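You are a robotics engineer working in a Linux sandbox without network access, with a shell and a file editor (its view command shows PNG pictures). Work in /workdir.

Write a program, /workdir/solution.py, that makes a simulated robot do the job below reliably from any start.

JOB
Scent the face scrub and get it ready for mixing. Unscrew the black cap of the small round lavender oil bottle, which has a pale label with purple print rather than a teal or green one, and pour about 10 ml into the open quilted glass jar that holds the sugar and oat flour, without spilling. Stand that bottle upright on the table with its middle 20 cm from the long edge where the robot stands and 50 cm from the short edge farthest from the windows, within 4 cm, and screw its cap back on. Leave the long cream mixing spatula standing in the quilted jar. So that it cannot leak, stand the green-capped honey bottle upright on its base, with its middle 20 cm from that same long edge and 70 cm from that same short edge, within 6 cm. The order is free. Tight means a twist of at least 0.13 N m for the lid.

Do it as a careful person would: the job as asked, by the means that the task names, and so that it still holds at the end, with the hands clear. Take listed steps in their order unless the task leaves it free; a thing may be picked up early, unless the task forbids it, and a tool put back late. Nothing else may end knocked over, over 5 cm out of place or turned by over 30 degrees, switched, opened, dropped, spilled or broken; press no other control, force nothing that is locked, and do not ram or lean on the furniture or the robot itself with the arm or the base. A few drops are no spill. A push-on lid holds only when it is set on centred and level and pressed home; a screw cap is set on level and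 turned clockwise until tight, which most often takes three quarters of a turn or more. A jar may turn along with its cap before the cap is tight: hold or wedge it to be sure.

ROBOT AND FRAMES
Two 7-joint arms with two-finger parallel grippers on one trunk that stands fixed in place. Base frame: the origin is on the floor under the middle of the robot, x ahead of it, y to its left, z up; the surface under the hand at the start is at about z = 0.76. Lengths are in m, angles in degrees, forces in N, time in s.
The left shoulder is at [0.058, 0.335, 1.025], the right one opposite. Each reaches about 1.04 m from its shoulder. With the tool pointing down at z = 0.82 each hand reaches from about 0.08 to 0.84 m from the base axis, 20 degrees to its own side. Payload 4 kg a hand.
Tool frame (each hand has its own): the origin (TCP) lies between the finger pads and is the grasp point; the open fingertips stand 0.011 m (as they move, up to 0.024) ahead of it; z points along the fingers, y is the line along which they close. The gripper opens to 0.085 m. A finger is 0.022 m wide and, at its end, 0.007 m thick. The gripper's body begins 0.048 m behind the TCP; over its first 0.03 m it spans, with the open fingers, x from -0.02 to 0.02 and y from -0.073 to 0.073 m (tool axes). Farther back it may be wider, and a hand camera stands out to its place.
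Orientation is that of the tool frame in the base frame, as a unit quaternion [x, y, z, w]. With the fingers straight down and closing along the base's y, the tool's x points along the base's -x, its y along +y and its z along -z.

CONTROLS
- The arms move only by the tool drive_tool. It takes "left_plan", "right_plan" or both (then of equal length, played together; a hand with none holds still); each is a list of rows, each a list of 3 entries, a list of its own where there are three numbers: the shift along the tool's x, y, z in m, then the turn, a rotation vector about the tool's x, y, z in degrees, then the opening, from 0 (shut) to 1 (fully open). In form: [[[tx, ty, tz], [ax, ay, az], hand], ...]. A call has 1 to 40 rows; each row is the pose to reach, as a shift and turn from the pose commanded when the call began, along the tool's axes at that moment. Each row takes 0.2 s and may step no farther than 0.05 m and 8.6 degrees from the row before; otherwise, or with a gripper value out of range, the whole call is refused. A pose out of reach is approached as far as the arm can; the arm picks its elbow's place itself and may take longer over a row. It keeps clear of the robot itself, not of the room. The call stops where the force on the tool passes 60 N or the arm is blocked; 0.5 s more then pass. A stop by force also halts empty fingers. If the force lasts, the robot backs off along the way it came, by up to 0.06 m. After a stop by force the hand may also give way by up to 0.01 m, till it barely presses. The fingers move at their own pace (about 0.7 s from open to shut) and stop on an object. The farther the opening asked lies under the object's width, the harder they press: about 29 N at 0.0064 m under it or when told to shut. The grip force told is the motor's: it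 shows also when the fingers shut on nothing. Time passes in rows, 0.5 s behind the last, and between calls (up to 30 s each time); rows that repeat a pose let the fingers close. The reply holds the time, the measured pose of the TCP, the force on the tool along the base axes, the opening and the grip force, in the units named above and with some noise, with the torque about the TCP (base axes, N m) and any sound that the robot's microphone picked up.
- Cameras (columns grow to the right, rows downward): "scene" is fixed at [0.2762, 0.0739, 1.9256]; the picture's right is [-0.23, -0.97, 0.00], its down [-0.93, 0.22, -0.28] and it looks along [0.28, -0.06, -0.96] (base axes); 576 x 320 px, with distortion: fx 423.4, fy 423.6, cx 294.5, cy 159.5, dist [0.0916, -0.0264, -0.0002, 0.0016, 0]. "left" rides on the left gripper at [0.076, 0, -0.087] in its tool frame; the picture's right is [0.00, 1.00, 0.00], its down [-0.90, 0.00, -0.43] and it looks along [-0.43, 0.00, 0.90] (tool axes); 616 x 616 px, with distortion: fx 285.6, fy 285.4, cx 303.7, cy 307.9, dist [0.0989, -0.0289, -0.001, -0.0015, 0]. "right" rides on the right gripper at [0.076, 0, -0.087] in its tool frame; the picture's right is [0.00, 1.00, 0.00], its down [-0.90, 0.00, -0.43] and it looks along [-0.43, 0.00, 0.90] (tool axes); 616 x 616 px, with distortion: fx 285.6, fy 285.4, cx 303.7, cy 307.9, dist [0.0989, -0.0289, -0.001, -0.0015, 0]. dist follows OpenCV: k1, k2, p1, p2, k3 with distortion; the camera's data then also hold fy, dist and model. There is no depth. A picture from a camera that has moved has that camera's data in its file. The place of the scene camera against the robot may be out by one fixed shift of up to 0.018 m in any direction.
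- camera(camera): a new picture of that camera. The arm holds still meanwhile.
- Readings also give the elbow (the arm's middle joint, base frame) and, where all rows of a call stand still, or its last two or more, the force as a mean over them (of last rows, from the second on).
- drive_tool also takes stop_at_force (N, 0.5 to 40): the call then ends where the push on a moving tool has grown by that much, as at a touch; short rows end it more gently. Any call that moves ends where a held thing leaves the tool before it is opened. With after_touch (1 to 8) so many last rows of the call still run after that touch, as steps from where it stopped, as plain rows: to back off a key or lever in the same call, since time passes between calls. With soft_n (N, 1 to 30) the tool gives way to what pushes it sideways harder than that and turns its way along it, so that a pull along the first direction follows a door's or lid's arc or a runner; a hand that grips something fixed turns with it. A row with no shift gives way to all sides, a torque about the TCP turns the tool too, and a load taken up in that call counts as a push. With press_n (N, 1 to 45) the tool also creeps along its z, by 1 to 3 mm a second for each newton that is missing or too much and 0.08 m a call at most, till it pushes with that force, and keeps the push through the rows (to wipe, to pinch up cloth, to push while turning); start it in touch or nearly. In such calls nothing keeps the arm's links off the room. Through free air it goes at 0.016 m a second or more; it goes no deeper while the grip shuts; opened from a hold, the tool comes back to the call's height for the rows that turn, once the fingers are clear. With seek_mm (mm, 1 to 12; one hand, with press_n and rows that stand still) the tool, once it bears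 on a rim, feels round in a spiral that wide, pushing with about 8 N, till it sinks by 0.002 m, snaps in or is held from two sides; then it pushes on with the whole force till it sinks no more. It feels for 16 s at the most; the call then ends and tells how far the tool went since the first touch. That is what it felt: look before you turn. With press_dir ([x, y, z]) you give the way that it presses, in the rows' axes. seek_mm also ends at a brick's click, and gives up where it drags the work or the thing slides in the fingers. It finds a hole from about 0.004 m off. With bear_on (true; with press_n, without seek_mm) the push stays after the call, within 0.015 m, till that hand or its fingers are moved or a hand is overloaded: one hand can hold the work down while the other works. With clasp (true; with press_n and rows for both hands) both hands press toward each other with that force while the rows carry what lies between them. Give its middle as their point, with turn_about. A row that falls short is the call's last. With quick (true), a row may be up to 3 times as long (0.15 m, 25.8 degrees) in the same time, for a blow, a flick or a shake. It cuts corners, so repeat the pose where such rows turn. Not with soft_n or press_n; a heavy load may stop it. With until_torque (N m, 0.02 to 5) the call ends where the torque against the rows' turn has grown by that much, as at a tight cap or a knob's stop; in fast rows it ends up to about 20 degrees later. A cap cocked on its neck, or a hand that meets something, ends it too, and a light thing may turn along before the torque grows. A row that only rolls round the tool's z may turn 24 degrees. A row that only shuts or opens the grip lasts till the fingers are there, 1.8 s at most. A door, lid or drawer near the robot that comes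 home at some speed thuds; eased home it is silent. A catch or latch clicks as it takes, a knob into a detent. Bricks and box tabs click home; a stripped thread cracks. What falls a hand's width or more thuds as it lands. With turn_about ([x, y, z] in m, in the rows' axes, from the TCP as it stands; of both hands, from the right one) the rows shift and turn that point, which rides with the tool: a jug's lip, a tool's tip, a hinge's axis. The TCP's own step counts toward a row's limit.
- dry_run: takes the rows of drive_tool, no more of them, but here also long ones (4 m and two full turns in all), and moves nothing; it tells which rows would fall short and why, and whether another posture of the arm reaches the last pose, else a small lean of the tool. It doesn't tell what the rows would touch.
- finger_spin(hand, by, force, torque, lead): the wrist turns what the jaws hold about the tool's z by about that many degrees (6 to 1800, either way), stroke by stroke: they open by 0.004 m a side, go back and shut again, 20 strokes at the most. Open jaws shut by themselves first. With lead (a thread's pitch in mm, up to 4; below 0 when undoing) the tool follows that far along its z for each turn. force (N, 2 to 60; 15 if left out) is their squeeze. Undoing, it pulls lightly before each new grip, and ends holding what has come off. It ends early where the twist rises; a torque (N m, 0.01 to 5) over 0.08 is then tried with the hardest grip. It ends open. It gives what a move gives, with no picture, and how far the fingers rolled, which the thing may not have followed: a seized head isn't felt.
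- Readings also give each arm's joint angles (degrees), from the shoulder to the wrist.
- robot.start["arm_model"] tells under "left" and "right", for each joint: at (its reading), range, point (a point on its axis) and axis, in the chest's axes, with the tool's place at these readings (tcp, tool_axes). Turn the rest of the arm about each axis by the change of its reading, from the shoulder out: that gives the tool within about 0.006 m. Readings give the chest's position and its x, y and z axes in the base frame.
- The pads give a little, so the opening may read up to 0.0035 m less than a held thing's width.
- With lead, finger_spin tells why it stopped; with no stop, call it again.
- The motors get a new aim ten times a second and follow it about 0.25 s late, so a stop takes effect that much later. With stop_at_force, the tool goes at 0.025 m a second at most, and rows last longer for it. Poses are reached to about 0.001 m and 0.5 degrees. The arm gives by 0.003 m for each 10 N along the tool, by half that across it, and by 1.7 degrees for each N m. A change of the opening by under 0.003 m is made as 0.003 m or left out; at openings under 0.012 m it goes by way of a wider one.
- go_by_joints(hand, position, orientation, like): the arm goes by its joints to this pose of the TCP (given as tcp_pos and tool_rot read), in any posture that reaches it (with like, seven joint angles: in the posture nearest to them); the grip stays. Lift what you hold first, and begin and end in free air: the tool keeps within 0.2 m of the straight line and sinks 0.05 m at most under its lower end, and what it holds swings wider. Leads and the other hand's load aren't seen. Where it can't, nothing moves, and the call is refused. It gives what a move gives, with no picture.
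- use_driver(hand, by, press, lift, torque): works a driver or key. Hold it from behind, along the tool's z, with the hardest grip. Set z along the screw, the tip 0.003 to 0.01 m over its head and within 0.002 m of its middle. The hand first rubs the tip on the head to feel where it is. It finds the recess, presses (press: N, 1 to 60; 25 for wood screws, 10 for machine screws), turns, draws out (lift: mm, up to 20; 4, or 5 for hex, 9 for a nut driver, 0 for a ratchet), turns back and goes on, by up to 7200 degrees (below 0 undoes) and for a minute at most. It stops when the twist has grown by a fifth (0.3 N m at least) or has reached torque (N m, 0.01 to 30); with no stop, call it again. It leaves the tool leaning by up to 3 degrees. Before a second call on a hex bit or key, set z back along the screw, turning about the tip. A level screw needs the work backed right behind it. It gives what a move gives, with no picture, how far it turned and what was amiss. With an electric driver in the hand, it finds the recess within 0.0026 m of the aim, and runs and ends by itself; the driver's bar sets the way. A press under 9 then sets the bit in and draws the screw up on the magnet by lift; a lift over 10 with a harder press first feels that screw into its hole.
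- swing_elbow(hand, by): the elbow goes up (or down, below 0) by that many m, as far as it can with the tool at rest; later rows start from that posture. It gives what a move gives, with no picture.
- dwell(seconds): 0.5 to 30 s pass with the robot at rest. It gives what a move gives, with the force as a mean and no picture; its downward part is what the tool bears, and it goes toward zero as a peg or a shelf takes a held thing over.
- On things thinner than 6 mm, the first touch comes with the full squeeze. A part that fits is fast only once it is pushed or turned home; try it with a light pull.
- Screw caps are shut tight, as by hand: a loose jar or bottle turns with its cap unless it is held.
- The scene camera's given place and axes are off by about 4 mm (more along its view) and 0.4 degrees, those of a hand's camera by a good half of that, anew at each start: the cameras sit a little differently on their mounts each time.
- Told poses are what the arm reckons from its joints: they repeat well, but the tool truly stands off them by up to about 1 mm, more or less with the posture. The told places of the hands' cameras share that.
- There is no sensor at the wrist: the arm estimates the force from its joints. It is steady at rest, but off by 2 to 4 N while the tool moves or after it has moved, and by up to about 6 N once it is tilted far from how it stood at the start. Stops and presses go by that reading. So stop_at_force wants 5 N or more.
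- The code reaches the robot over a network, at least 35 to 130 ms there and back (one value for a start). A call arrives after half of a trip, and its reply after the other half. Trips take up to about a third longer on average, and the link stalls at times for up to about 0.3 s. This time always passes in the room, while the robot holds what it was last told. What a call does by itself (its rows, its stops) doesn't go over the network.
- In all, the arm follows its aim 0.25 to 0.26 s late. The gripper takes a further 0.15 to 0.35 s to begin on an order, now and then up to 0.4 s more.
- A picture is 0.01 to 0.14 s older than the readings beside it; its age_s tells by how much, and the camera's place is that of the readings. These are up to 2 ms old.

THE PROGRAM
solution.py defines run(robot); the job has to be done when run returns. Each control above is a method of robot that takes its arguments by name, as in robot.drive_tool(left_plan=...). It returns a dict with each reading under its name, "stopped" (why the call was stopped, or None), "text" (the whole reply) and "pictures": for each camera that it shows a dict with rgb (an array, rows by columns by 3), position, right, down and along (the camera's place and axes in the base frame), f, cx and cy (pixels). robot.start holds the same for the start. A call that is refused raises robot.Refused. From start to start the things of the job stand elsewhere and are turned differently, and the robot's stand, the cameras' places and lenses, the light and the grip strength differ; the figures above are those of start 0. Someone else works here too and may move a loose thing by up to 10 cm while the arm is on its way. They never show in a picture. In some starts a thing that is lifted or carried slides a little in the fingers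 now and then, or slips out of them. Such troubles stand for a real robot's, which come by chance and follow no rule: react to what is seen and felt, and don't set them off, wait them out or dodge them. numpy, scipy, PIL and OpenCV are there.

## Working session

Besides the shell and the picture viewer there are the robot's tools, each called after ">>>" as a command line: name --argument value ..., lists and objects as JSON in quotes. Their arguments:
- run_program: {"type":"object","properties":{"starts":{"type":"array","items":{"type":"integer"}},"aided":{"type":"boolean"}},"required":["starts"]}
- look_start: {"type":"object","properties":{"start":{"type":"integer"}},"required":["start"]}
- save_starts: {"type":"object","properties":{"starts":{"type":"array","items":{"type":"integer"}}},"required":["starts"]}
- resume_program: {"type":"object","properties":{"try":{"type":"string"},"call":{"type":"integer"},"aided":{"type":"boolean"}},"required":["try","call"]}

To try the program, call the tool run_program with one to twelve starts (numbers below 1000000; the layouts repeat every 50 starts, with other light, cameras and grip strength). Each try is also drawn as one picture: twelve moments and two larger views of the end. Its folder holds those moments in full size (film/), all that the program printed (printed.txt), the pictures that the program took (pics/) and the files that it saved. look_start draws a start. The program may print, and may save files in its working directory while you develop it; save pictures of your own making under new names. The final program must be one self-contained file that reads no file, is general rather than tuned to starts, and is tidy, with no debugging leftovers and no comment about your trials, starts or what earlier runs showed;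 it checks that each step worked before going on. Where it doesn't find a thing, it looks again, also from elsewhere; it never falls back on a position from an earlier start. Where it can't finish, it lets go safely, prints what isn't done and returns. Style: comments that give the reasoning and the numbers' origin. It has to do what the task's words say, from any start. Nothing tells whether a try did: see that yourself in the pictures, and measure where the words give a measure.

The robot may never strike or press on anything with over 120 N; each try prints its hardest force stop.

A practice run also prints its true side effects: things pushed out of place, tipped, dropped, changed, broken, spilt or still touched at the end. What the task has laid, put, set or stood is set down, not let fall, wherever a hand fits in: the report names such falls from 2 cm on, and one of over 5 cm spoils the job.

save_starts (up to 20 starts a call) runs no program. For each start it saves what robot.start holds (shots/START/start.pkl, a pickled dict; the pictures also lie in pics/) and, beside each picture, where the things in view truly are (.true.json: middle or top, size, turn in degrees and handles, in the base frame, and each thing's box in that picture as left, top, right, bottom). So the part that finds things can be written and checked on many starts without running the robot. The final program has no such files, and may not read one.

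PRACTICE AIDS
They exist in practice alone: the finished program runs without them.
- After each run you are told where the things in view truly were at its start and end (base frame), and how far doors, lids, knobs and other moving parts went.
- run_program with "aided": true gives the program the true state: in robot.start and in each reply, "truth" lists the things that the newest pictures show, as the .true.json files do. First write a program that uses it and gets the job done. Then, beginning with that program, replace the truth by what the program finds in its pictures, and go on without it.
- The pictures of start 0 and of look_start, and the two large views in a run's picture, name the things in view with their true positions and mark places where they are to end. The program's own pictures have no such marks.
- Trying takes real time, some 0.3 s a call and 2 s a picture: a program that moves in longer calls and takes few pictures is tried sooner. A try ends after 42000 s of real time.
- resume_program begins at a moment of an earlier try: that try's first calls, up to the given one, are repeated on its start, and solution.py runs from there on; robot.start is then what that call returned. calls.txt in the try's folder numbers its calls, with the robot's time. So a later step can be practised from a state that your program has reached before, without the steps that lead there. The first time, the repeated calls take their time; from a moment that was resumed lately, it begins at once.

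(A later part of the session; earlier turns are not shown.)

```bash
cd /workdir; cat src/d_job.py
```

```text
# ----------------------------------------------------------------------------- the job

GRIP_HEIGHT, GRIP_DEPTH = 0.016, 0.005      # the holder's TCP: over the base, short of the axis
CAP_GRIP = 0.086                            # TCP over the base: the tips just pass the cap's foot
OIL_BALLS = np.r_[rod([0.012, 0, 0], [0.045, 0, 0], OIL_RADIUS + 0.001),
                  rod([0.06, 0, 0], [0.072, 0, 0], 0.011)]
SPATULA_BALLS = rod([-SPATULA_HALF, 0, 0], [SPATULA_HALF, 0, 0], 0.004)
HONEY_BALLS = np.r_[rod([-0.065, -0.011, 0], [0.015, -0.011, 0], HONEY_THICK / 2),
                    rod([-0.065, 0.011, 0], [0.015, 0.011, 0], HONEY_THICK / 2),
                    rod([0.045, 0, 0], [0.085, 0, 0], 0.02)]

# Places from which the hands' cameras cover the table: (side, TCP, azimuth, dip).
OUTLOOKS = ((-1, (0.42, -0.30, 1.10), 0, 70), (-1, (0.52, -0.14, 1.08), 0, 42),
            (1, (0.40, 0.45, 1.10), 0, 95), (1, (0.46, 0.30, 1.06), 0, 48))
MORE_OUTLOOKS = ((-1, (0.60, -0.10, 1.04), 10, 60), (1, (0.45, 0.15, 1.08), -10, 75),
                 (-1, (0.55, -0.40, 1.04), 0, 55), (1, (0.55, 0.40, 1.04), -10, 65),
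                 (-1, (0.40, -0.10, 1.08), 0, 90), (1, (0.38, 0.55, 1.18), 0, 100))


def with_load(width, grasp, balls):
    """The shape of a hand that holds a thing; grasp is the tool's pose in the thing's frame."""
    return np.r_[hand_balls(width), carried(grasp.inverse(), balls)]


def azimuth_of_pose(pose):
    """The azimuth that aim() takes for these axes."""
    return azimuth_of(pose.axes[:, 1]) + 90


class Job(Workspace):
    def __init__(self, robot):
        super().__init__(robot)
        self.known = {}

    # ------------------------------------------------------------------------ looking

    def look(self, arm):
        return View(self.robot.camera(camera=arm.name)['pictures'][arm.name], arm)

    def note(self, name, pose):
        """Keep where a thing is, and the posts that the arms have to go around."""
        self.known[name] = pose
        if name == 'jar':
            self.posts[name] = [(*pose.place[:2], JAR_RADIUS, TABLE + JAR_HEIGHT)]
        elif name in ('honey', 'oil'):
            balls = carried(pose, HONEY_BALLS if name == 'honey' else OIL_BALLS)
            self.posts[name] = [(x, y, radius, z + radius) for x, y, z, radius in balls]

    def outlook(self, side, place, azimuth, dip):
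        arm = self.left if side > 0 else self.right
        self.go(arm, Pose(place, aim(azimuth, dip)))
        return self.look(arm)

    def survey(self):
        views = [self.outlook(*outlook) for outlook in OUTLOOKS]
        for outlook in MORE_OUTLOOKS + (None,):
            for name, find in FINDERS.items():
                pose = None if name in self.known else find(views)
                if pose is not None:
                    self.note(name, pose)
            if len(self.known) == len(FINDERS) or outlook is None:
                break
            views.append(self.outlook(*outlook))
            self.park(self.left if outlook[0] > 0 else self.right)
        self.posts['bottles'] = find_other_bottles(views, self.known.get('oil'))

    def search(self, name):
        """Look for a thing from one outlook after the other, the nearest to its last place first."""
        last = self.known.pop(name, None)
        arms = [arm for arm in (self.left, self.right) if arm.load is None]
        outlooks = [outlook for outlook in OUTLOOKS + MORE_OUTLOOKS
                    if outlook[0] in [arm.side for arm in arms]]
        if last is not None:
            outlooks.sort(key=lambda outlook: apart(last.place - heading(0) * 0.22, outlook[1]))
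        views = []
        for arm in arms:
            self.park(arm)
        for outlook in outlooks:
            views.append(self.outlook(*outlook))
            self.park(self.left if outlook[0] > 0 else self.right)
            pose = FINDERS[name](views[-2:]) if len(views) > 1 else None
            if pose is not None:
                self.note(name, pose)
                return pose
        raise Trouble(f'the {name} was seen from none of {len(views)} places')

    def place_of(self, name):
        return self.known[name] if name in self.known else self.search(name)

    def goal(self, distances):
        """The point on the table at these distances from its near and its left edge."""
        return self.place_of('corner').carry([distances[0], -distances[1], 0.0])

    # ------------------------------------------------------------- taking and putting down

    def hover_over(self, name, make_plans):
        """Bring a hand over a thing and look again, until the thing is where the plan expects it."""
        for _ in range(6):
            pose = self.place_of(name)
            plan = self.choose(make_plans(pose))
            if plan is None:
                raise Trouble(f'no hand can take the {name} at {pose.place.round(2)}')
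            self.travel(plan.arm, plan.way, plan.opening)
            seen = FINDERS[name]([self.look(plan.arm)], pose)
            if seen is None:
                self.search(name)
                continue
            self.note(name, seen)
            distance, angle = seen.gap_to(pose)
            same = self.choose((fresh for fresh in make_plans(seen) if fresh.key == plan.key), near=True)
            if distance < 0.008 and angle < 6 and same is not None and len(same.way) == 1:
                plan.arm.move(same.way[0][0])
                return same
        raise Trouble(f'the {name} was somewhere else at each look')

    def take(self, name, plan, least, most):
        """Go down from the hover and grip. The opening tells whether the thing is in the fingers."""
        arm, hover = plan.arm, plan.legs[0].poses[0]
        if name == 'spatula':
            # It is so thin that the tips must all but touch the table: feel for the table, then
            # rise by the 0.001 m that the tips advance as they shut and 0.001 m more.
            arm.move(plan.grasp.raised(0.008), step=0.01, touch=8)
            felt = arm.move(plan.grasp.raised(-0.006), step=0.0015, touch=6)
            blocked = not felt or arm.pose.place[2] > plan.grasp.place[2] + 0.004
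            arm.move(arm.pose.raised(0.002))
        else:
            blocked = arm.move(plan.grasp, step=0.01, touch=8)
        self.look(arm)
        if not blocked:
            arm.grip(0)
        if blocked or not arm.holds(least, most):
            width = arm.width
            arm.grip(plan.opening)
            arm.move(hover, step=0.015)
            raise Trouble(f'the hand met something on its way down to the {name}' if blocked
                          else f'the fingers shut to {width:.3f} m, which is not the {name}')
        arm.load = plan.load
        plan.limits = (least, most)
        self.posts.pop(name, None)

    def carry(self, name, plan, poses, **pace):
        """Carry a thing through the poses, feeling after each that it is still there."""
        arm = plan.arm
        for pose in poses:
            arm.move(pose, **pace)
            self.look(arm)
            if not arm.holds(*plan.limits):
                arm.grip(plan.opening)
                self.known[name] = pose * plan.hold.inverse()
                self.search(name)
                raise Trouble(f'the {name} slipped out of the fingers')

    @staticmethod
    def set_down(plan):
        """Lower what is held until it bears, however far it has slid, then let go and leave."""
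        arm = plan.arm
        if not arm.move(plan.down.raised(-0.02), step=0.002, touch=6):
            print('No support was felt; the hand is lower than the thing needs, so it lets go.')
        arm.grip(plan.opening)
        sunk = arm.pose.place - plan.down.place
        arm.move(*[pose.moved(sunk) for pose in plan.leave], step=0.015)

    # ------------------------------------------------------------------------- the oil

    def oil_plans(self, arm, bottle, targets):
        """Take the bottle by its cap and carry it upright to one of the target poses.

        The hand leans back toward its shoulder as far as its reach asks. It leans about the
        line between the pads, so that they still lie flat on the cap.
        """
        for lean, skew, target in itertools.product((0, 7, 14, 21, 28), (0, 20, -20, 40, -40), targets):
            start = Pose(bottle.place, aim(arm.bearing(bottle.place) + skew, 0))
            hold = Pose([CAP_GRIP - 0.014, 0, 0], pitch(90 - lean)).backed(0.014)
            grasp, end, shape = start * hold, target * hold, with_load(0.024, hold, OIL_BALLS)
            path = [self.cruising(grasp, shape), self.cruising(end, shape), end]
            legs = [Leg([grasp.backed(0.065), grasp], hand_balls(0.047), ('oil',), margin=0.003),
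                    Leg(path[:1], shape, ('oil',), margin=0.003), Leg(path[1:], shape, ('oil',))]
            yield SimpleNamespace(arm=arm, key=(lean, skew), opening=0.55, hold=hold, grasp=grasp,
                                  load=carried(hold.inverse(), OIL_BALLS), path=path, legs=legs)

    def stand_oil(self, plan, place):
        """Stand the bottle that hangs by its cap at that place."""
        arm = plan.arm
        plan.down = Pose(place, aim(azimuth_of_pose(arm.pose), 0)) * plan.hold
        plan.leave = [plan.down.backed(0.065)]
        way = self.way_to(arm, [Leg([plan.down.raised(0.02), plan.down], arm.shape())])
        if way is None:
            raise Trouble('there is no clear way to the place for the oil bottle')
        self.carry('oil', plan, [pose for pose, _ in way], step=0.025)
        self.set_down(plan)
        self.note('oil', Pose(place, aim(0, 0)))

    def move_oil(self, place):
        """Stand the capped bottle at that place."""
        arm = self.left if self.place_of('oil').place[1] > -0.05 else self.right
        target = Pose(place + UP * 0.02, aim(arm.bearing(place), 0))
        plan = self.hover_over('oil', lambda bottle: self.oil_plans(arm, bottle, [target]))
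        self.take('oil', plan, 0.02, 0.027)
        self.carry('oil', plan, plan.path[:2], step=0.025)
        self.stand_oil(plan, place)

    def meeting(self, holder):
        """The upright bottle's pose where the hands meet, high enough for the holder's wrist.

        The holder points across the robot's front, since its arm could not fold enough for a
        level hand that points straight ahead so near the body.
        """
        for height in (0.125, 0.15, 0.175):
            bottle = Pose(over((0.52, -holder.side * 0.08), height), aim(-holder.side * 70, 0))
            tool = bottle * Pose([GRIP_HEIGHT, 0, -GRIP_DEPTH], np.eye(3))
            posts = [post for name in ('jar', 'honey') for post in self.posts.get(name, [])]
            if all(room_to_posts(carried(pose, hand_balls(0.07)), posts) > 0.02
                   for pose in (tool, tool.backed(0.12))):
                break
        return bottle, tool

    def open_oil(self, holder):
        """Pass the bottle to the holder and unscrew the cap, which stays in the other hand."""
        capper = self.other(holder)
        bottle, tool = self.meeting(holder)
        standoff = tool.backed(0.10)
        wait = standoff.moved([0, holder.side * 0.2, 0.08])
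        self.park(capper)
        plan = self.choose([SimpleNamespace(
            arm=holder, legs=[Leg([wait, standoff, tool], hand_balls(0.07), ('arm', 'oil'))])])
        if plan is None:
            raise Trouble('the holding hand has no way to the meeting place')
        self.travel(holder, plan.way, 0.82)
        # The two pairs of pads stand crosswise, so each centres the bottle for the other.
        crosswise = Pose(bottle.place, aim(holder.side * 20, 0))
        plan = self.hover_over('oil', lambda pose: self.oil_plans(capper, pose, [crosswise]))
        self.take('oil', plan, 0.02, 0.027)
        self.carry('oil', plan, plan.path, step=0.025)
        capper.settle(plan.path[-1])
        holder.move(standoff)
        self.look(holder)
        holder.move(tool, step=0.02)
        holder.settle(tool)
        holder.grip(0)
        if not holder.holds(0.028, 0.034):
            holder.grip(0.82)
            holder.move(standoff)
            raise Trouble('the holding hand did not get the bottle')
        holder.load = carried(tool.inverse() * bottle, OIL_BALLS)
        upright = crosswise * Pose([CAP_GRIP, 0, 0], pitch(90))
        capper.grip(0.55)
        capper.move(upright.raised(0.04))
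        self.look(holder)
        self.look(capper)
        capper.move(upright, step=0.015)
        capper.grip(0)
        self.look(holder)
        # The thread's pitch is 0.003 m, and the cap comes off after three quarters of a turn.
        reply = capper.read(self.robot.finger_spin(hand=capper.name, by=-720, force=30, lead=-3))
        if 'come off' not in reply['text']:
            raise Trouble('the cap did not come off')
        capper.load = rod([0, 0, 0.012], [0, 0, 0.014], CAP_RADIUS)
        off = capper.pose
        capper.move(off.raised(0.04), step=0.015)
        self.look(holder)
        self.look(capper)
        capper.roll_to(upright.axes)
        capper.move(Pose(off.place + [0, capper.side * 0.28, 0.09], upright.axes))
        return SimpleNamespace(holder=holder, capper=capper, bottle=bottle, plan=plan,
                               upright=Pose([*off.place[:2], upright.place[2]], upright.axes),
                               held=tool.inverse() * bottle)

    def inspect_oil(self, pair):
        """Measure how the open bottle sits in the holder and how much oil it holds.

        The hand dips, so that its camera sees the bottle against the bare table.
        """
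        holder, views = pair.holder, []
        for azimuth, dip in ((85, 30), (75, 20)):
            pose = Pose(pair.bottle.place + [-0.03, holder.side * 0.08, 0.03], aim(-holder.side * azimuth, dip))
            holder.move(pose, swing=6)
            self.robot.dwell(seconds=1.0)
            views.append(self.look(holder))
        pair.held = fit_held_bottle(views, pair.held)
        holder.load = carried(pair.held, OIL_BALLS)
        return oil_volume(views, pair.held)

    def pour_plans(self, pair, jar, tilt):
        """The holder points at the jar and rolls about its own axis, which costs no reach."""
        holder = pair.holder
        shape = np.r_[hand_balls(0.031), carried(pair.held, OIL_BALLS)]
        for skew, dip, side in itertools.product((0, 20, -20, 40, -40), (12, 20), (-1, 1)):
            azimuth = holder.bearing(jar.place) + skew
            poses = {angle: pouring_pose(jar.place, azimuth, dip, side * holder.side, angle, pair.held)
                     for angle in np.r_[np.arange(44.0, tilt - 0.5, 2.0), tilt]}
            hover = poses[44.0].raised(0.035)
            stage = self.cruising(Pose(hover.backed(0.08).place, aim(azimuth, dip)), shape)
            legs = [Leg([stage, hover], shape), Leg(list(poses.values()), shape, ('jar',))]
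            yield SimpleNamespace(arm=holder, key=(skew, dip, side), legs=legs, stage=stage,
                                  hover=hover, poses=poses)

    def pour(self, pair, tilt):
        holder = pair.holder
        plan = self.choose(self.pour_plans(pair, self.known['jar'], tilt))
        if plan is None:
            raise Trouble('the holding hand cannot reach the jar')
        self.travel(holder, plan.way)
        seen = find_jar([self.look(holder)], self.known['jar'])
        holder.move(plan.hover, swing=6)
        seen = find_jar([self.look(holder)], self.known['jar'])
        poses = list(plan.poses.values())
        holder.move(poses[0], step=0.015)
        self.look(holder)
        # 2 degrees a row: brisk enough that the oil leaves the lip instead of running down the neck.
        holder.move(*poses)
        self.robot.dwell(seconds=2.5)
        self.look(holder)
        holder.move(*poses[-3::-2], plan.hover, plan.stage)
        self.look(holder)

    def return_holder(self, pair):
        holder = pair.holder
        self.go(holder, Pose(pair.bottle.place + [-0.03, holder.side * 0.08, 0.05], aim(-holder.side * 75, 20)))

    def close_oil(self, pair):
        holder, capper = pair.holder, pair.capper
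        tool = pair.bottle * pair.held.inverse()
        holder.move(tool, swing=6)
        holder.settle(tool)
        on_rim = pair.upright.raised(MOUTH - CAP_FOOT)
        capper.move(on_rim.raised(0.04))
        self.look(holder)
        self.look(capper)
        capper.move(on_rim.raised(0.005), step=0.015)
        self.look(holder)
        reply = capper.drive([[[0, 0, 0], [0, 0, 0], 0]] * 3, press_n=8, seek_mm=6)
        print('seek', capper.pose.place - pair.upright.place, reply['stopped'])
        self.look(holder)
        reply = capper.read(self.robot.finger_spin(hand=capper.name, by=720, force=30, lead=3, torque=0.3))
        print('spin', reply['fingers rolled'], reply['text'][-60:])
        self.look(holder)
        plan = pair.plan
        plan.hold = Pose([CAP_GRIP, 0, 0], pitch(90))
        capper.grip(0.55)
        capper.roll_to(pair.upright.axes)
        capper.move(Pose(capper.pose.place, pair.upright.axes))
        capper.grip(0)
        capper.load = carried(plan.hold.inverse(), OIL_BALLS)
        holder.grip(0.82)
        holder.move(holder.pose.backed(0.10))
        self.look(holder)
        holder.move(holder.pose.moved([0, holder.side * 0.12, 0.06]))
        self.stand_oil(plan, self.goal(OIL_GOAL))
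        self.look(capper)

    def do_oil(self):
        jar = self.place_of('jar')
        holder = self.right
        pair = self.open_oil(holder)
        before = self.inspect_oil(pair)
        self.pour(pair, tilt_to_keep(before - DOSE))
        self.return_holder(pair)
        after = self.inspect_oil(pair)
        self.close_oil(pair)

    # --------------------------------------------------------------------- the spatula

    @staticmethod
    def spatula_hold(along, extra, roll=0.0, yaw=0.0):
        """The tool's pose on the spatula: the lowest corner of the shut tips is level with its underside."""
        axes = turn([0, 0, yaw]) @ pitch(extra) @ turn([roll, 0, 0])
        tip = axes[:, 2] * fingertip(0.013)
        corner = 0.011 * abs(axes[2, 0]) + 0.0135 * abs(axes[2, 1])
        return Pose([along, 0, SPATULA_THICK / 2 - corner] - tip, axes)

    def spatula_plans(self, spatula):
        """Pinch the handle, pitch the hand up so that the blade hangs, and lower it into the jar.

        The hand dips past the vertical at the grasp by as much as it dips under the horizontal
        at the jar. If no hand can do that, the spatula is first laid down in easier reach.
        """
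        jar = self.place_of('jar')
        arms = sorted((self.right, self.left), key=lambda arm: apart(arm.shoulder, spatula.place))
        for roll, arm, extra, skew in itertools.product((0, 6, -6, 12, -12), arms, (15, 8, 25),
                                                        (0, 20, -20, 40, -40, 60)):
            hold = self.spatula_hold(0.045, extra, roll)
            grasp, shape = spatula * hold, with_load(0.013, hold, SPATULA_BALLS)
            hold = self.spatula_hold(0.045, extra)      # lifted, it lies flat on the pads
            azimuth = arm.bearing(jar.place) + skew
            down = Pose(over(jar.place, SPATULA_HALF + 0.008), aim(azimuth, 0)) * hold
            top = down.raised(JAR_HEIGHT + 0.012)
            swing_at = over(arm.shoulder + heading(arm.bearing(jar.place)) * 0.5, 0.24)
            swing_out = over(arm.shoulder + heading(arm.bearing(jar.place)) * 0.62, 0.27)
            lifted = self.cruising(grasp, shape)
            path = [lifted, *by_quarters(lifted, Pose(swing_at, aim(arm.bearing(jar.place), 90 + extra))),
                    Pose(swing_out, aim(arm.bearing(jar.place), extra)), top]
            leave = [down.backed(0.06), down.backed(0.09).raised(0.05)]
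            legs = [Leg([grasp.backed(0.075), grasp], hand_balls(0.034), margin=0.004),
                    Leg(path[:1], shape, margin=0.004), Leg(path[1:], shape, margin=0.008),
                    Leg([down], hand_balls(0.013)), Leg(leave, hand_balls(0.034), margin=0.008)]
            yield SimpleNamespace(arm=arm, key=(arm.name, roll, extra, skew), opening=0.4, hold=hold,
                                  grasp=grasp, load=carried(hold.inverse(), SPATULA_BALLS), path=path,
                                  down=down, leave=leave, legs=legs, final=True)
        for roll, arm, extra, yaw, along in itertools.product(
                (0, 7, -7, 14, -14), arms, (0, -15, -30, -42), (0, 180), (0.0, 0.045, -0.035)):
            hold = self.spatula_hold(along, extra, roll, yaw)
            grasp, shape = spatula * hold, with_load(0.013, hold, SPATULA_BALLS)
            for place in ((0.16, 0.85), (0.16, 1.05)):
                target = Pose(self.goal(place) + UP * SPATULA_THICK / 2, aim(azimuth_of_pose(spatula), 90))
                down = target * hold
                path = [self.cruising(grasp, shape), self.cruising(down, shape), down.raised(0.015)]
                legs = [Leg([grasp.backed(0.075), grasp], hand_balls(0.034), margin=0.004),
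                        Leg(path[:1], shape, margin=0.004), Leg(path[1:] + [down], shape, margin=0.04)]
                yield SimpleNamespace(arm=arm, key=(arm.name, roll, extra, yaw, along, place), opening=0.4,
                                      hold=hold, grasp=grasp, load=carried(hold.inverse(), SPATULA_BALLS),
                                      path=path, down=down, leave=[down.backed(0.075)], legs=legs,
                                      final=False, target=target)

    def do_spatula(self):
        for _ in range(2):
            for arm in (self.left, self.right):
                self.park(arm)
            plan = self.hover_over('spatula', self.spatula_plans)
            self.take('spatula', plan, 0.006, 0.02)
            self.carry('spatula', plan, plan.path, step=0.03, swing=7)
            self.set_down(plan)
            self.look(plan.arm)
            if plan.final:
                self.posts['spatula'] = [(*self.known['jar'].place[:2], 0.06, TABLE + 0.19)]
                return
            self.note('spatula', plan.target)

    # ----------------------------------------------------------------------- the honey

    def honey_plans(self, honey, stand=True):
        """Grip the lying bottle across its width, bring it low over the table and pitch it up.

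        To end above the table, the hand must dip past the vertical at the grasp, which needs
        more reach than a far bottle allows. That one is first laid down at the goal.
        """
        goal = self.goal(HONEY_GOAL)
        for final, margin in itertools.product((True, False) if stand else (False,), (0.012, 0.003)):
            extras = (20, 12, 30) if final else (0, -8, -15, -22, -30, 15)
            grips = ((0.0, 0), (0.015, 0)) + (() if final else ((0.015, 12), (0.015, -12)))
            for (along, roll), extra, skew, arm in itertools.product(
                    grips, extras, (55, 40, 70, -55, -40, -70, 25, 85), (self.right, self.left)):
                hold = Pose([along, 0, -0.005], turn([roll, 0, 0]) @ pitch(extra))
                grasp, shape = honey * hold, with_load(0.074, hold, HONEY_BALLS)
                azimuth = arm.bearing(goal) - arm.side * skew
                lying = Pose(over(goal, HONEY_THICK / 2), aim(azimuth, 90))
                # While it is pitched up, its lower edge stays 0.02 m over the table.
                rising = [Pose(over(goal, 0.02 - HONEY_BASE * np.cos(np.radians(dip))
                                    + HONEY_THICK / 2 * np.sin(np.radians(dip))), aim(azimuth, dip)) * hold
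                          for dip in (60, 30, 0)]
                down = rising[-1].raised(-0.02) if final else lying * hold
                leave = [down.backed(0.06), down.backed(0.07).raised(0.04)]
                lifted = grasp.raised(0.03)
                for aside in (0.0, 0.04, -0.04):
                    path = [lifted, lifted.moved(honey.axes[:, 1] * aside), (lying * hold).raised(0.03)]
                    path += rising if final else []
                    legs = [Leg([grasp.backed(0.085), grasp], hand_balls(FULL_OPENING), ('honey',), margin=margin),
                            Leg(path + [down], shape, ('honey',), margin=margin),
                            Leg(leave, hand_balls(FULL_OPENING), ('honey',))]
                    if not final:
                        again = lying * Pose([0, 0, -0.005], pitch(20))
                        legs.append(Leg([again.backed(0.085), again], hand_balls(FULL_OPENING), ('honey',)))
                    yield SimpleNamespace(arm=arm, key=(arm.name, along, roll, extra, skew, aside), opening=1.0,
                                          hold=hold, grasp=grasp, load=carried(hold.inverse(), HONEY_BALLS),
                                          path=path, down=down, leave=leave, legs=legs, final=final,
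                                          target=down * hold.inverse())

    def shift_honey(self, stand):
        for arm in (self.left, self.right):
            self.park(arm)
        plan = self.hover_over('honey', lambda honey: self.honey_plans(honey, stand))
        self.take('honey', plan, 0.06, 0.08)
        self.carry('honey', plan, plan.path, step=0.025, swing=6)
        self.set_down(plan)
        self.note('honey', plan.target)
        self.look(plan.arm)
        return plan.final

    def do_honey(self):
        if not self.shift_honey(True):
            self.shift_honey(True)


def pouring_pose(jar, azimuth, dip, side, tilt, held):
    """The holder's pose for that tilt of the bottle, with the lip as low over the jar as it goes."""
    roll = np.degrees(np.arccos(np.cos(np.radians(tilt)) / np.cos(np.radians(dip))))
    axes = aim(azimuth, dip, side * roll)
    axis = axes[:, 0]
    lip = axis * MOUTH + unit(axis * axis[2] - UP) * LIP_RADIUS
    # The stream flies on a little, so the lip stays 0.003 m short of the jar's middle.
    bottle = Pose(over(jar, JAR_HEIGHT) - unit(axis * [1, 1, 0]) * 0.003 - lip, axes)
    tool = bottle * held.inverse()
    balls = np.r_[carried(tool, hand_balls(0.031)), carried(bottle, OIL_BALLS)]
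    rim = np.array([over(jar + heading(angle) * (JAR_RADIUS - 0.003), JAR_HEIGHT)
                    for angle in range(0, 360, 10)])
    reach = (balls[:, 3:] + 0.007) ** 2 - cdist(balls[:, :2], rim[:, :2]) ** 2
    rise = np.where(reach > 0, np.sqrt(np.abs(reach)) + rim[:, 2] - balls[:, 2:3], 0.0)
    return tool.raised(max(rise.max(), 0.008))


def run(robot):
    job = Job(robot)
    job.survey()
    oil = job.known['oil'].place
    for az in (0, -30):
        job.go(job.left, Pose(over(oil - heading(az) * 0.20, 0.15), aim(az, 22)), Pose(over(oil - heading(az) * 0.18, 0.17), aim(az, 35)))
        job.look(job.left)
    job.do_oil()
    if apart(job.known['jar'].place, job.known['honey'].place) < 0.18:
        job.shift_honey(False)
    job.do_spatula()
    job.do_honey()
    for arm in (job.left, job.right):
        job.park(arm)
    for outlook in OUTLOOKS:
        job.outlook(*outlook)
```

```bash
cd /workdir; cat src/build.sh; cat src/b_stub.py; cat dev/fake.py; cat dev/vis.py; ls dev runs | head -150
```

```text
#!/bin/sh
cd /workdir/src; cat a_head.py ${1:-b_stub.py} c_move.py d_job.py z_dev.py > ../solution.py


class View:
    def __init__(self, picture, arm): pass
def _t(name): return TRUTH.get(name)
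def find_corner(views, near=None):
    if 'corner' not in TRUTH:
        TRUTH['corner'] = np.array(_t('honey bottle')['centre']) - [0.766 - 0.35, -0.009 - 0.65, 0.028]
    return Pose(TRUTH['corner'], np.eye(3))
def find_jar(views, near=None):
    t = _t('quilted glass jar'); return t and Pose(over(t['centre'], 0), aim(0, 0))
def find_oil(views, near=None):
    t = _t('lavender oil bottle'); return t and Pose(over(t['centre'], 0), aim(0, 0))
def find_spatula(views, near=None):
    t = _t('mixing spatula'); return t and Pose(over(t['centre'], 0.0025), aim(t['yaw'] + 180, 90))
def find_honey(views, near=None):
    t = _t('honey bottle'); return t and Pose(over(t['centre'], 0.028), aim(t['yaw'] + 90, 90))
def find_other_bottles(views, oil):
    c = TRUTH['corner'] - [0.35, 0.65, 0]
    return [(c[0] + 0.75, c[1] + 0.335, 0.016, 0.843), (c[0] + 0.71, c[1] + 0.195, 0.022, 0.865)]
def fit_held_bottle(views, held): return held
def oil_volume(views, held): return 27.0
def tilt_to_keep(v): return 83.0
FINDERS = {'corner': find_corner, 'jar': find_jar, 'oil': find_oil, 'spatula': find_spatula, 'honey': find_honey}
"""kinematic stand-in for the robot: checks plans offline with true places"""
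import os,pickle,json,sys,time,io,contextlib
import numpy as np
def load(parts):
    g={}; exec(compile(''.join(open('/workdir/src/'+p).read() for p in parts),'sol','exec'),g); return g
class Fake:
    class Refused(Exception): pass
    def __init__(s,g,n,edit=None):
        s.g=g; s.start=pickle.load(open(f'/workdir/shots/{n}/start.pkl','rb')); s.A={h:g['Arm'](s,h) for h in('left','right')}
        s.q={h:s.A[h].joints for h in s.A}; s.w={h:0.085 for h in s.A}; s.t=0; s.nj=0; s.T=T={}
        for c in('scene','left','right'):
            for t in json.load(open(f'/workdir/shots/{n}/pics/000_{c}.true.json'))['things']: T.setdefault(t['name'],t)
        if 'lavender oil bottle' not in T: T['lavender oil bottle']={'centre':list(np.array(T['honey bottle']['centre'])+[0.019,0.274,0.012])}
        if edit: edit(T)
        g['TRUTH']=T
    def reply(s,stopped=None):
        r={'stopped':stopped,'text':'come off, rose to the torque','fingers rolled':270,'clock':s.t}
        for h,a in s.A.items():
            P=a.linkage(s.q[h])[0]; r[h+'_tcp_pos']=P.place; r[h+'_tool_rot']=s.g['Rotation'].from_matrix(P.axes).as_quat(); r[h+'_joint angles']=s.q[h]; r[h+'_gripper_width']=s.w[h]
        return r
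    def drive_tool(s,left_plan=None,right_plan=None,stop_at_force=None,**kw):
        h='left' if left_plan else 'right'; rows=left_plan or right_plan; a=s.A[h]; g=s.g; P=a.linkage(s.q[h])[0]; last=g['Pose']([0,0,0],np.eye(3)); assert len(rows)<=40
        f=sys._getframe(); names=[]; loc={}
        while f: names.append(f.f_code.co_name); loc.setdefault(f.f_code.co_name,f.f_locals); f=f.f_back
        if 'seek_mm' in kw: rows=[[[0,0,0.016],[0,0,0],0]]
        stop=None
        if stop_at_force==6: rows=rows[:-10] if 'set_down' in names else rows[:-3]; stop='touch'
        for sh,rv,op in rows:
            row=g['Pose'](sh,g['turn'](rv)); d,an=last.gap_to(row); assert d<=0.05 and an<=8.6,(d,an); last=row
            for _ in range(4): s.q[h]=np.clip(a.toward(s.q[h],P*row)[0],a.limits[:,0],a.limits[:,1])
            if op>0: s.w[h]=op*0.085
            elif 'take' in names: s.w[h]={'oil':0.0236,'spatula':0.013,'honey':0.073}[loc['take']['name']]
            elif s.w[h]>0.06 and ('open_oil' in names): s.w[h]=0.031
            elif 0.04<s.w[h]<0.05: s.w[h]=0.0236
        s.t+=0.5+0.2*len(rows)
        if 'set_down' in names and stop:
            p=loc['set_down']['plan']
            if hasattr(p,'target'):
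                nm='honey bottle' if p.opening==1 else 'mixing spatula'; az=g['azimuth_of_pose'](p.target)
                s.T[nm]={'centre':p.target.place,'yaw':az-90 if p.opening==1 else az-180}
            elif p.opening==0.55: s.T['lavender oil bottle']={'centre':p.down.place}
            s.keys=getattr(s,'keys',[])+[p.key]
        return s.reply(stop)
    def go_by_joints(s,hand,like,**kw): s.q[hand]=np.array(like); s.t+=8; s.nj+=1; return s.reply()
    def finger_spin(s,**kw): s.t+=30; return s.reply()
    def dwell(s,seconds): s.t+=seconds; return s.reply()
    def camera(s,camera): return {'pictures':{camera:None}}
if __name__=='__main__':
    import traceback
    for n in map(int,sys.argv[1:]):
        g=load(['a_head.py','b_stub.py','c_move.py','d_job.py']+os.environ.get('X','').split()); r=Fake(g,n); t=time.time()
        try:
            with contextlib.redirect_stdout(io.StringIO()) as o: g['run'](r)
            res='ok '+' '.join(l for l in o.getvalue().split('\n') if l and not l.startswith(('seek','spin')))
        except Exception as e: res=repr(e)+' '+'<'.join(f.name+':'+str(f.lineno) for f in traceback.extract_tb(e.__traceback__)[::-1])
        print(n,'t%.0f joints%d cpu%.1f'%(r.t,r.nj,time.time()-t),getattr(r,'keys',None),res,flush=True)
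"""offline harness: pictures with truth"""
import os,sys,glob,pickle,json,time
import numpy as np,cv2
from types import SimpleNamespace
sys.path.insert(0,'/workdir')
from sheet import sheet
def code(parts=('a_head.py','b_see.py')):
    g={}; exec(compile(''.join(open('/workdir/src/'+p).read() for p in parts),'sol','exec'),g); return g
def load(f):
    d=pickle.load(open(f,'rb')); p=d['pic']; p['rgb']=cv2.imdecode(p['rgb'],cv2.IMREAD_COLOR); d['file']=f; return d
def runs(pat='0[12]*'):
    return [r for r in sorted(glob.glob('/workdir/runs/'+pat)) if int(os.path.basename(r)[:3])>=17]
def files(run,pat): return sorted(glob.glob(run+'/'+pat+'.pkl'))
def truth(d,name):
    t=d['truth'] or []
    for x in t:
        if x['name']==name: return x
    return d['all'].get(name)
def short(f): return f.split('runs/')[1].replace('start','').replace('.pkl','')[:22]
def mark(im,px,col=(255,0,0),z=1,o=(0,0)):
    for u,v in np.reshape(px,(-1,2)):
        if np.isfinite(u) and abs(u)<5000 and abs(v)<5000: cv2.circle(im,(int(round(((u-o[0]+.5)*z-.5)*4)),int(round(((v-o[1]+.5)*z-.5)*4))),4,col,-1,cv2.LINE_AA,2)
def crop(rgb,c,h,z):
    x0,y0=int(c[0]-h),int(c[1]-h); P=cv2.copyMakeBorder(rgb,700,700,700,700,0)
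    x0=int(np.clip(x0,-690,1300-2*h)); y0=int(np.clip(y0,-690,1300-2*h))
    return cv2.resize(P[y0+700:y0+700+2*h,x0+700:x0+700+2*h],None,fx=z,fy=z,interpolation=cv2.INTER_CUBIC),(x0,y0)
def label(im,t): cv2.putText(im,t,(3,12),0,0.42,(255,0,0),1); return im
_cal={}
def start_of(run):
    n=int(run.split('start')[1].split('/')[0]); f=f'/workdir/shots/{n}/start.pkl'
    return pickle.load(open(f if os.path.exists(f) else '/workdir/shots/0/start.pkl','rb'))
def arms_of(g,run,calibrate=True):
    if run not in _cal:
        st=start_of(run); A={h:g['Arm'](SimpleNamespace(start=st),h) for h in('left','right')}
        for f in (files(run,'00[24]*') if calibrate else []):
            d=load(f); a=A[d['camera']]; a.read(d['read']); g['calibrate'](a,g['View'](d['pic'],a))
        _cal[run]=A
    return _cal[run]
def view_of(g,f):
    d=load(f); a=arms_of(g,os.path.dirname(f))[d['camera']]; a.read(d['read']); v=g['View'](d['pic'],a); v.d=d; v.rgb=d['pic']['rgb']; return v
def true_pose(g,d,name):
    Pose,aim=g['Pose'],g['aim']
    t=truth(d,{'oil':'lavender oil bottle','jar':'quilted glass jar','spatula':'mixing spatula','honey':'honey bottle'}[name]); c=np.array(t['centre'])
    if name=='oil': return Pose(c-[0,0,.04],aim(0,0))
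    if name=='jar': return Pose(c-[0,0,.0505],aim(0,0))
    if name=='spatula': return Pose(c+[0,0,.0005],aim(t['yaw']+180,90))
    return Pose(c,aim(t['yaw']+90,90) if t['tilt']>45 else aim(t['yaw']+90,0))
def rectify(v,pose,xr,yr,z=0,res=0.0004):
    X,Y=np.meshgrid(np.arange(xr[1],xr[0],-res),np.arange(yr[0],yr[1],res),indexing='ij'); P=pose.carry(np.dstack([X,Y,0*X+z]))
    return cv2.remap(v.rgb,v.pixels(P).astype(np.float32),None,cv2.INTER_CUBIC)

def true_corner(g,run):
    d=load(files(run,'004*')[0]); c=np.array(d['all']['honey bottle']['centre'])-[0.766-0.35,-0.009-0.65,0.028]; return g['Pose'](c,np.eye(3))
def true_held(g,v):
    """bottle pose from truth centre, axis taken as the hand's x (holder views)"""
    t=truth(v.d,'lavender oil bottle'); ax=v.tool.axes
    return g['Pose'](np.array(t['centre'])-ax[:,0]*0.04,ax)
dev:
base.py
e1.py
e10.py
e11.py
e2.py
e3.py
e4.py
e5.py
e6.py
e7.py
e8.py
e9.py
fake.py
fitctl.py
kin.py
parts.py
pourlib.py
tfind.py
vis.py

runs:
003_start3
004_start2
005_start2
006_start2
007_start2
008_start2
009_start2
010_start2
011_start2
012_start2
013_start2
014_start2
015_start2
016_start1
016_start3
017_start1
017_start3
018_start1
018_start3
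019_start4
019_start5
019_start6
019_start7
019_start8
019_start9
020_start0
020_start10
020_start11
020_start12
020_start13
020_start14
020_start15
020_start16
020_start4
020_start6
020_start7
020_start9
```

View /workdir/start0/pics/000_scene.png

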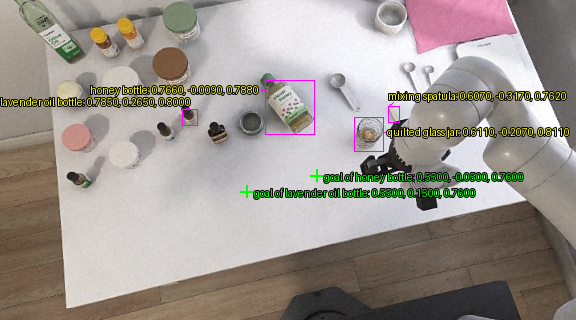

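```bash
cd /workdir; cat dev/pourlib.py; for i in 6 7 8 9 10 11; do echo "--- e$i"; head -c 1500 dev/e$i.py; done; sed -n 1,60p runs/009_start2/calls.txt | cut -c1-200
```

```text
JAR=np.array([0.70,-0.56,0.879]); AZ=-15; DIP=15; MOUTH=0.064
def pourpose(th,over=0.004,gap=0.004,side=1,dip=DIP):
    phi=np.degrees(np.arccos(np.cos(np.radians(th))/np.cos(np.radians(dip))))
    R=aim(AZ,dip,side*phi); u=R[:,0]
    dn=unit(-UP+u*u[2]); h=unit([u[0],u[1],0])
    lip=JAR+h*over
    p=lip-dn*0.009-u*MOUTH-R[:,2]*0.005
    # lowest height that clears the rim
    a=np.linspace(0,2*np.pi,24,endpoint=False); pts=[]
    for x in np.arange(0,0.0801,0.002):
        r=np.interp(x,[0,0.045,0.06,0.08],[0.016,0.016,0.0105,0.0095])
        pts.append(np.c_[np.full(24,x+MOUTH-0.08),r*np.cos(a),0.005+r*np.sin(a)])
    for y in(-1,1):
        pts.append([[x,y*yy,z] for x in(-0.0135,0.0135) for yy,z in((0.016,0.023),(0.024,0.023),(0.03,-0.005),(0.047,-0.028),(0.055,-0.045),(0.066,-0.07))])
    P=np.concatenate(pts)@R.T+p
    d=np.linalg.norm(P[:,:2]-JAR[:2],axis=1)
    near=(d<0.033+gap)&(d>0.026-gap)
    need=(JAR[2]+gap-P[near,2]).max()
    return p+UP*need,R,need
def setup(robot):
    r=robot.dwell(seconds=0.5); robot.start.update(r)
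    b=Bot(robot); b.op={'left':0,'right':0}; return b
def read(b):
    b.move('right',[0.62,-0.5,0.97],aim(AZ,0),turn=6); b.r.dwell(seconds=1.5); b.look('right','level')
    b.move('right',[0.58,-0.48,0.95],aim(AZ,40),turn=6); b.look('right','scale')
def tilt(b,a0,a1,rate,**kw):
    n=int(np.ceil(abs(a1-a0)/(rate*0.2)))
    b.path('right',[pourpose(t,**kw)[:2] for t in np.linspace(a0,a1,n+1)[1:]],turn=8.5)
--- e6
def tr(b,*names):
    for t in b.last.get('truth',[]):
        if t['name'] in names: print('   TRUTH',t)
def run(robot):
    b=Bot(robot); K={h:Chain(robot.start,h) for h in('left','right')}
    def J(h,p,R):
        q,e=K[h].ik(np.array(p),R,[0,20,0,100,0,30 if R[2,2]<-0.5 else -40,0]); print(q,e)
        b.joints(h,p,R,q)
    L=np.array(truth(robot.start,'lavender oil bottle')[0]['centre'])
    Jr=np.array(truth(robot.start,'quilted glass jar')[0]['centre'])
    Sc=L+[0.70-0.735,-0.56-0.315,0]
    b.move('right',[0.45,-0.3,1.1])
    J('right',[0.6,-0.25,1.0],aim(15,45))
    g=np.array([Jr[0],Jr[1],0.835])
    b.move('right',g+[-0.05,-0.013,0.08],aim(15,45),op=1)
    b.move('right',g,step=0.02); b.grip('right',0); b.move('right',g+[0,0,0.07],step=0.015)
    s=np.array([Sc[0],Sc[1],0.835+0.018])
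    b.move('right',s+[0,0,0.05],aim(-15,45),step=0.02); b.move('right',s+[0,0,0.0005],step=0.006); b.grip('right',1)
    b.move('right',s+[-0.06,0.015,0.08]); b.move('right',s+[-0.13,0,0.12],aim(0,60)); b.look('right'); tr(b,'quilted glass jar')
    J('left',[0.5,0.3,1.05],aim(0,80))
    J('right',[0.5,-0.1,1.0],aim(70,0))
    c=np.array([L[0],L[1],0.85])
    b.move('left',c+[0,0,0.06],aim(30,80 if L[0]>0.75 else 90),op=0.5)
    b.move('left',c,step=0.02)
    b.grip('left',0)
    b.move('left',c+[0,0,0.08],step=0.02)
    B=np.array([0.52,0.1,0.89])  # base of bottle
    b.move('left',B+[0,0,0.09],aim(70,90))
    Rh=aim(70,0); g=B+[0,0,0.016]-Rh[:,2]*0.005
    b.move('right',g-Rh[:,2]--- e7
def read(b):
    b.move('right',[0.62,-0.45,0.98],aim(0,10),turn=6)
    b.move('right',[0.50,-0.1,0.93],aim(80,0),turn=6); b.r.dwell(seconds=1.5); b.look('right','level')
    b.move('right',[0.50,-0.1,0.93],aim(80,20),turn=6); b.r.dwell(seconds=1.5); b.look('right','lev20')
    b.move('right',[0.6,-0.43,0.96],aim(0,40),turn=6); b.look('right','scale')
    b.move('right',[0.66,-0.48,0.98],aim(AZ,15),turn=6)
def run(robot):
    b=setup(robot)
    read(b)
    for th in (74,77,80,83,86,89):
        kw=dict(over=-0.003)
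        p,R,_=pourpose(50,**kw); b.move('right',p+[0,0,0.04],R,turn=6); b.move('right',p,R)
        tilt(b,50,62,20,**kw); tilt(b,62,th,10,**kw); robot.dwell(seconds=2.5); b.look('right'); tilt(b,th,50,25,**kw)
        b.move('right',p+[0,0,0.05],R)
        read(b)
--- e8
def tr(b,*names):
    for t in b.last.get('truth',[]):
        if t['name'] in names: print('   TRUTH',{k:t[k] for k in('name','centre','yaw','tilt','foot_top_z')})
def hd(a): return np.array([np.cos(np.radians(a)),np.sin(np.radians(a)),0])
def run(robot):
    b=Bot(robot); K={h:Chain(robot.start,h) for h in('left','right')}
    def J(h,p,R):
        q,e=K[h].ik(np.array(p),R,[0,20,0,100,0,30 if R[2,2]<-0.5 else -40,0]); print(q,e)
        b.joints(h,p,R,q)
    S=truth(robot.start,'mixing spatula')[0]; sy=S['yaw']; S=np.array(S['centre'])
    Jr=np.array(truth(robot.start,'quilted glass jar')[0]['centre'])
    H=np.array(truth(robot.start,'honey bottle')[0]['centre'])
    b.move('right',[0.45,-0.3,1.1])
    J('left',[0.45,0.35,1.05],aim(0,60))
    g=S-hd(sy)*0.045; R=aim(sy+180,105)
    tip=g*[1,1,0]+UP*(0.7605+0.011*np.sin(np.radians(15))); p=tip-R[:,2]*0.0225
    J('right',p+UP*0.2,R)
    b.move('right',p+UP*0.07,op=0.4); b.look('right')
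    b.move('right',p+UP*0.008,step=0.02)
    b.move('right',p-UP*0.005,step=0.0015,stop_at_force=6); 
    b.move('right',b.cmd['right'][0]+UP*0.002)
    b.grip('right',0); b.look('right'); tr(b,'mixing spatula')
    b.move('right',p+UP*0.2,step=0.03); b.look('right'); tr(b,'mixing spatula')
    az=np.degrees(np.arctan2(Jr[1]+0.335,Jr[0]-0.058))
    b.move('right',[0.6,-0.2,1.04],aim(az,105)); 
    R=aim(az,15); top=np.array([Jr[0],Jr[1],0.861+0.1325+0.02])-R[:,2]*0.021
    b.move('right',top-hd(az)*0.1,R); b.move('right',top); b.look('right--- e9
def tr(b,*names):
    for t in b.last.get('truth',[]):
        if t['name'] in names: print('   TRUTH',t)
def run(robot):
    r=robot.dwell(seconds=0.5); robot.start.update(r)
    b=Bot(robot); b.op={'left':0,'right':0}
    b.look('right'); b.look('left'); tr(b,'lavender oil bottle','lid')
    p=b.cmd['left'][0]*1; p[:2]=[0.52,0.1005]
    b.move('left',p,aim(70,90)); b.look('right'); b.look('left')
    p[2]=1.005; b.move('left',p,step=0.01); b.look('right'); b.look('left'); tr(b,'lavender oil bottle','lid')
    p[2]=0.975; b.move('left',p,step=0.0015,stop_at_force=6); b.look('right'); tr(b,'lavender oil bottle','lid')
    b.last=robot.finger_spin(hand='left',by=720,force=30,lead=3,torque=0.2); print(b.last['text']); b.cmd['left']=b.meas('left'); b.op['left']=b.last['left_gripper_width']/0.085
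    b.look('right'); b.look('left'); tr(b,'lavender oil bottle','lid')
    b.grip('left',0); b.grip('right',0.7)
    b.move('right',b.cmd['right'][0]-b.cmd['right'][1][:,2]*0.1); b.look('right')
    b.move('left',[0.5,0.2,0.88]); b.move('left',[0.5,0.2,0.84],step=0.0015,stop_at_force=6); b.grip('left',0.5); b.move('left',[0.5,0.2,0.95]); b.look('left'); tr(b,'lavender oil bottle','lid')
--- e10
def tr(b,*names):
    for t in b.last.get('truth',[]):
        if t['name'] in names and t['centre'][2]>0.88: print('   TRUTH',t['name'],t['centre'],t['yaw'],t['tilt'])
def run(robot):
    r=robot.dwell(seconds=0.5); robot.start.update(r)
    b=Bot(robot); b.op={'left':0,'right':0}
    c=np.array([0.5205,0.0995,0.9927]); 
    for off,tilt in (((0,0),0),((0.002,0),0),((-0.003,0.001),0),((0.0,0.004),0),((0.001,0),4),((0.0,0.001),-8)):
        R=rv(np.array([-np.sin(1.22),np.cos(1.22),0])*tilt)@aim(70,90)
        p=c+[off[0],off[1],0]-UP*0.024-R[:,2]*0.024
        print('=====',off,tilt)
        b.move('left',p+UP*0.012,R); b.move('left',p+UP*0.002,R,step=0.005); b.look('right'); tr(b,'lavender oil bottle','lid')
        t0=b.last['clock']
        b.last=robot.drive_tool(left_plan=[[[0,0,0],[0,0,0],0]]*3,press_n=8,seek_mm=5)
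        print('SEEK',b.last['clock']-t0,b.last['stopped'],[l for l in b.last['text'].split('\n') if not l.startswith(('left','right','chest','clock'))],b.last['left_tcp_pos'],b.last['left_ft_force'],b.last['right_ft_force'])
        b.cmd['left']=b.meas('left'); b.look('right'); tr(b,'lavender oil bottle','lid')
        if tilt!=-8: b.move('left',b.cmd['left'][0]+UP*0.025,step=0.01)
    b.last=robot.finger_spin(hand='left',by=720,force=30,lead=3,torque=0.2); print(b.last['text'][-200:]); b.cmd['left']=b.meas('left'); print(b.cmd['left'][0])
    b.look('right'); tr(b,'lavender oil bottle','lid')
--- e11
def tr(b,*names):
    for t in b.last.get('truth',[]):
        if t['name'] in names and t['centre'][2]>0.88: print('   TRUTH',t['name'],t['centre'],t['yaw'],t['tilt'],t['foot_top_z'])
def run(robot):
    r=robot.dwell(seconds=0.5); robot.start.update(r)
    b=Bot(robot); b.op={'left':0,'right':0}
    R=aim(70,90); p=np.array([0.5205,0.0995,0.9927])
    b.move('left',p+UP*0.002,R,step=0.005)
    b.last=robot.drive_tool(left_plan=[[[0,0,0],[0,0,0],0]]*3,press_n=8,seek_mm=5)
    b.look('right'); tr(b,'lavender oil bottle','lid')
    for tq in (0.06,0.1,0.13,0.2,0.3,0.4,0.6,0.9):
        t0=b.last['clock']
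        b.last=robot.finger_spin(hand='left',by=720 if tq<0.1 else 120,force=30,lead=3,torque=tq)
        print('SPIN',tq,b.last['clock']-t0,[l for l in b.last['text'].split('\n') if not l.startswith(('left','right','chest','clock'))],b.last['left_tcp_pos'],b.last['left_wrist_torque'],b.last['right_wrist_torque'],b.last['left_joint angles'][6])
        b.look('right'); tr(b,'lavender oil bottle','lid')
    print([k for k in b.last])
1 1.9 s drive_tool
2 10.3 s go_by_joints
3 13.0 s drive_tool
4 15.3 s drive_tool
5 17.2 s drive_tool
6 18.8 s drive_tool
7 24.5 s drive_tool
8 27.0 s drive_tool
9 28.4 s drive_tool
10 29.7 s drive_tool
11 31.1 s drive_tool
12 31.1 s camera
13 38.1 s go_by_joints
14 44.9 s go_by_joints
15 46.9 s drive_tool
16 48.1 s drive_tool
17 49.4 s drive_tool
18 50.8 s drive_tool
19 53.0 s drive_tool
20 55.1 s drive_tool
21 56.8 s drive_tool
22 58.5 s drive_tool
23 58.6 s camera
24 90.1 s finger_spin
25 91.4 s drive_tool
26 91.5 s camera
27 96.5 s drive_tool
28 99.2 s drive_tool
29 99.3 s camera
30 101.6 s drive_tool
31 101.6 s camera
```

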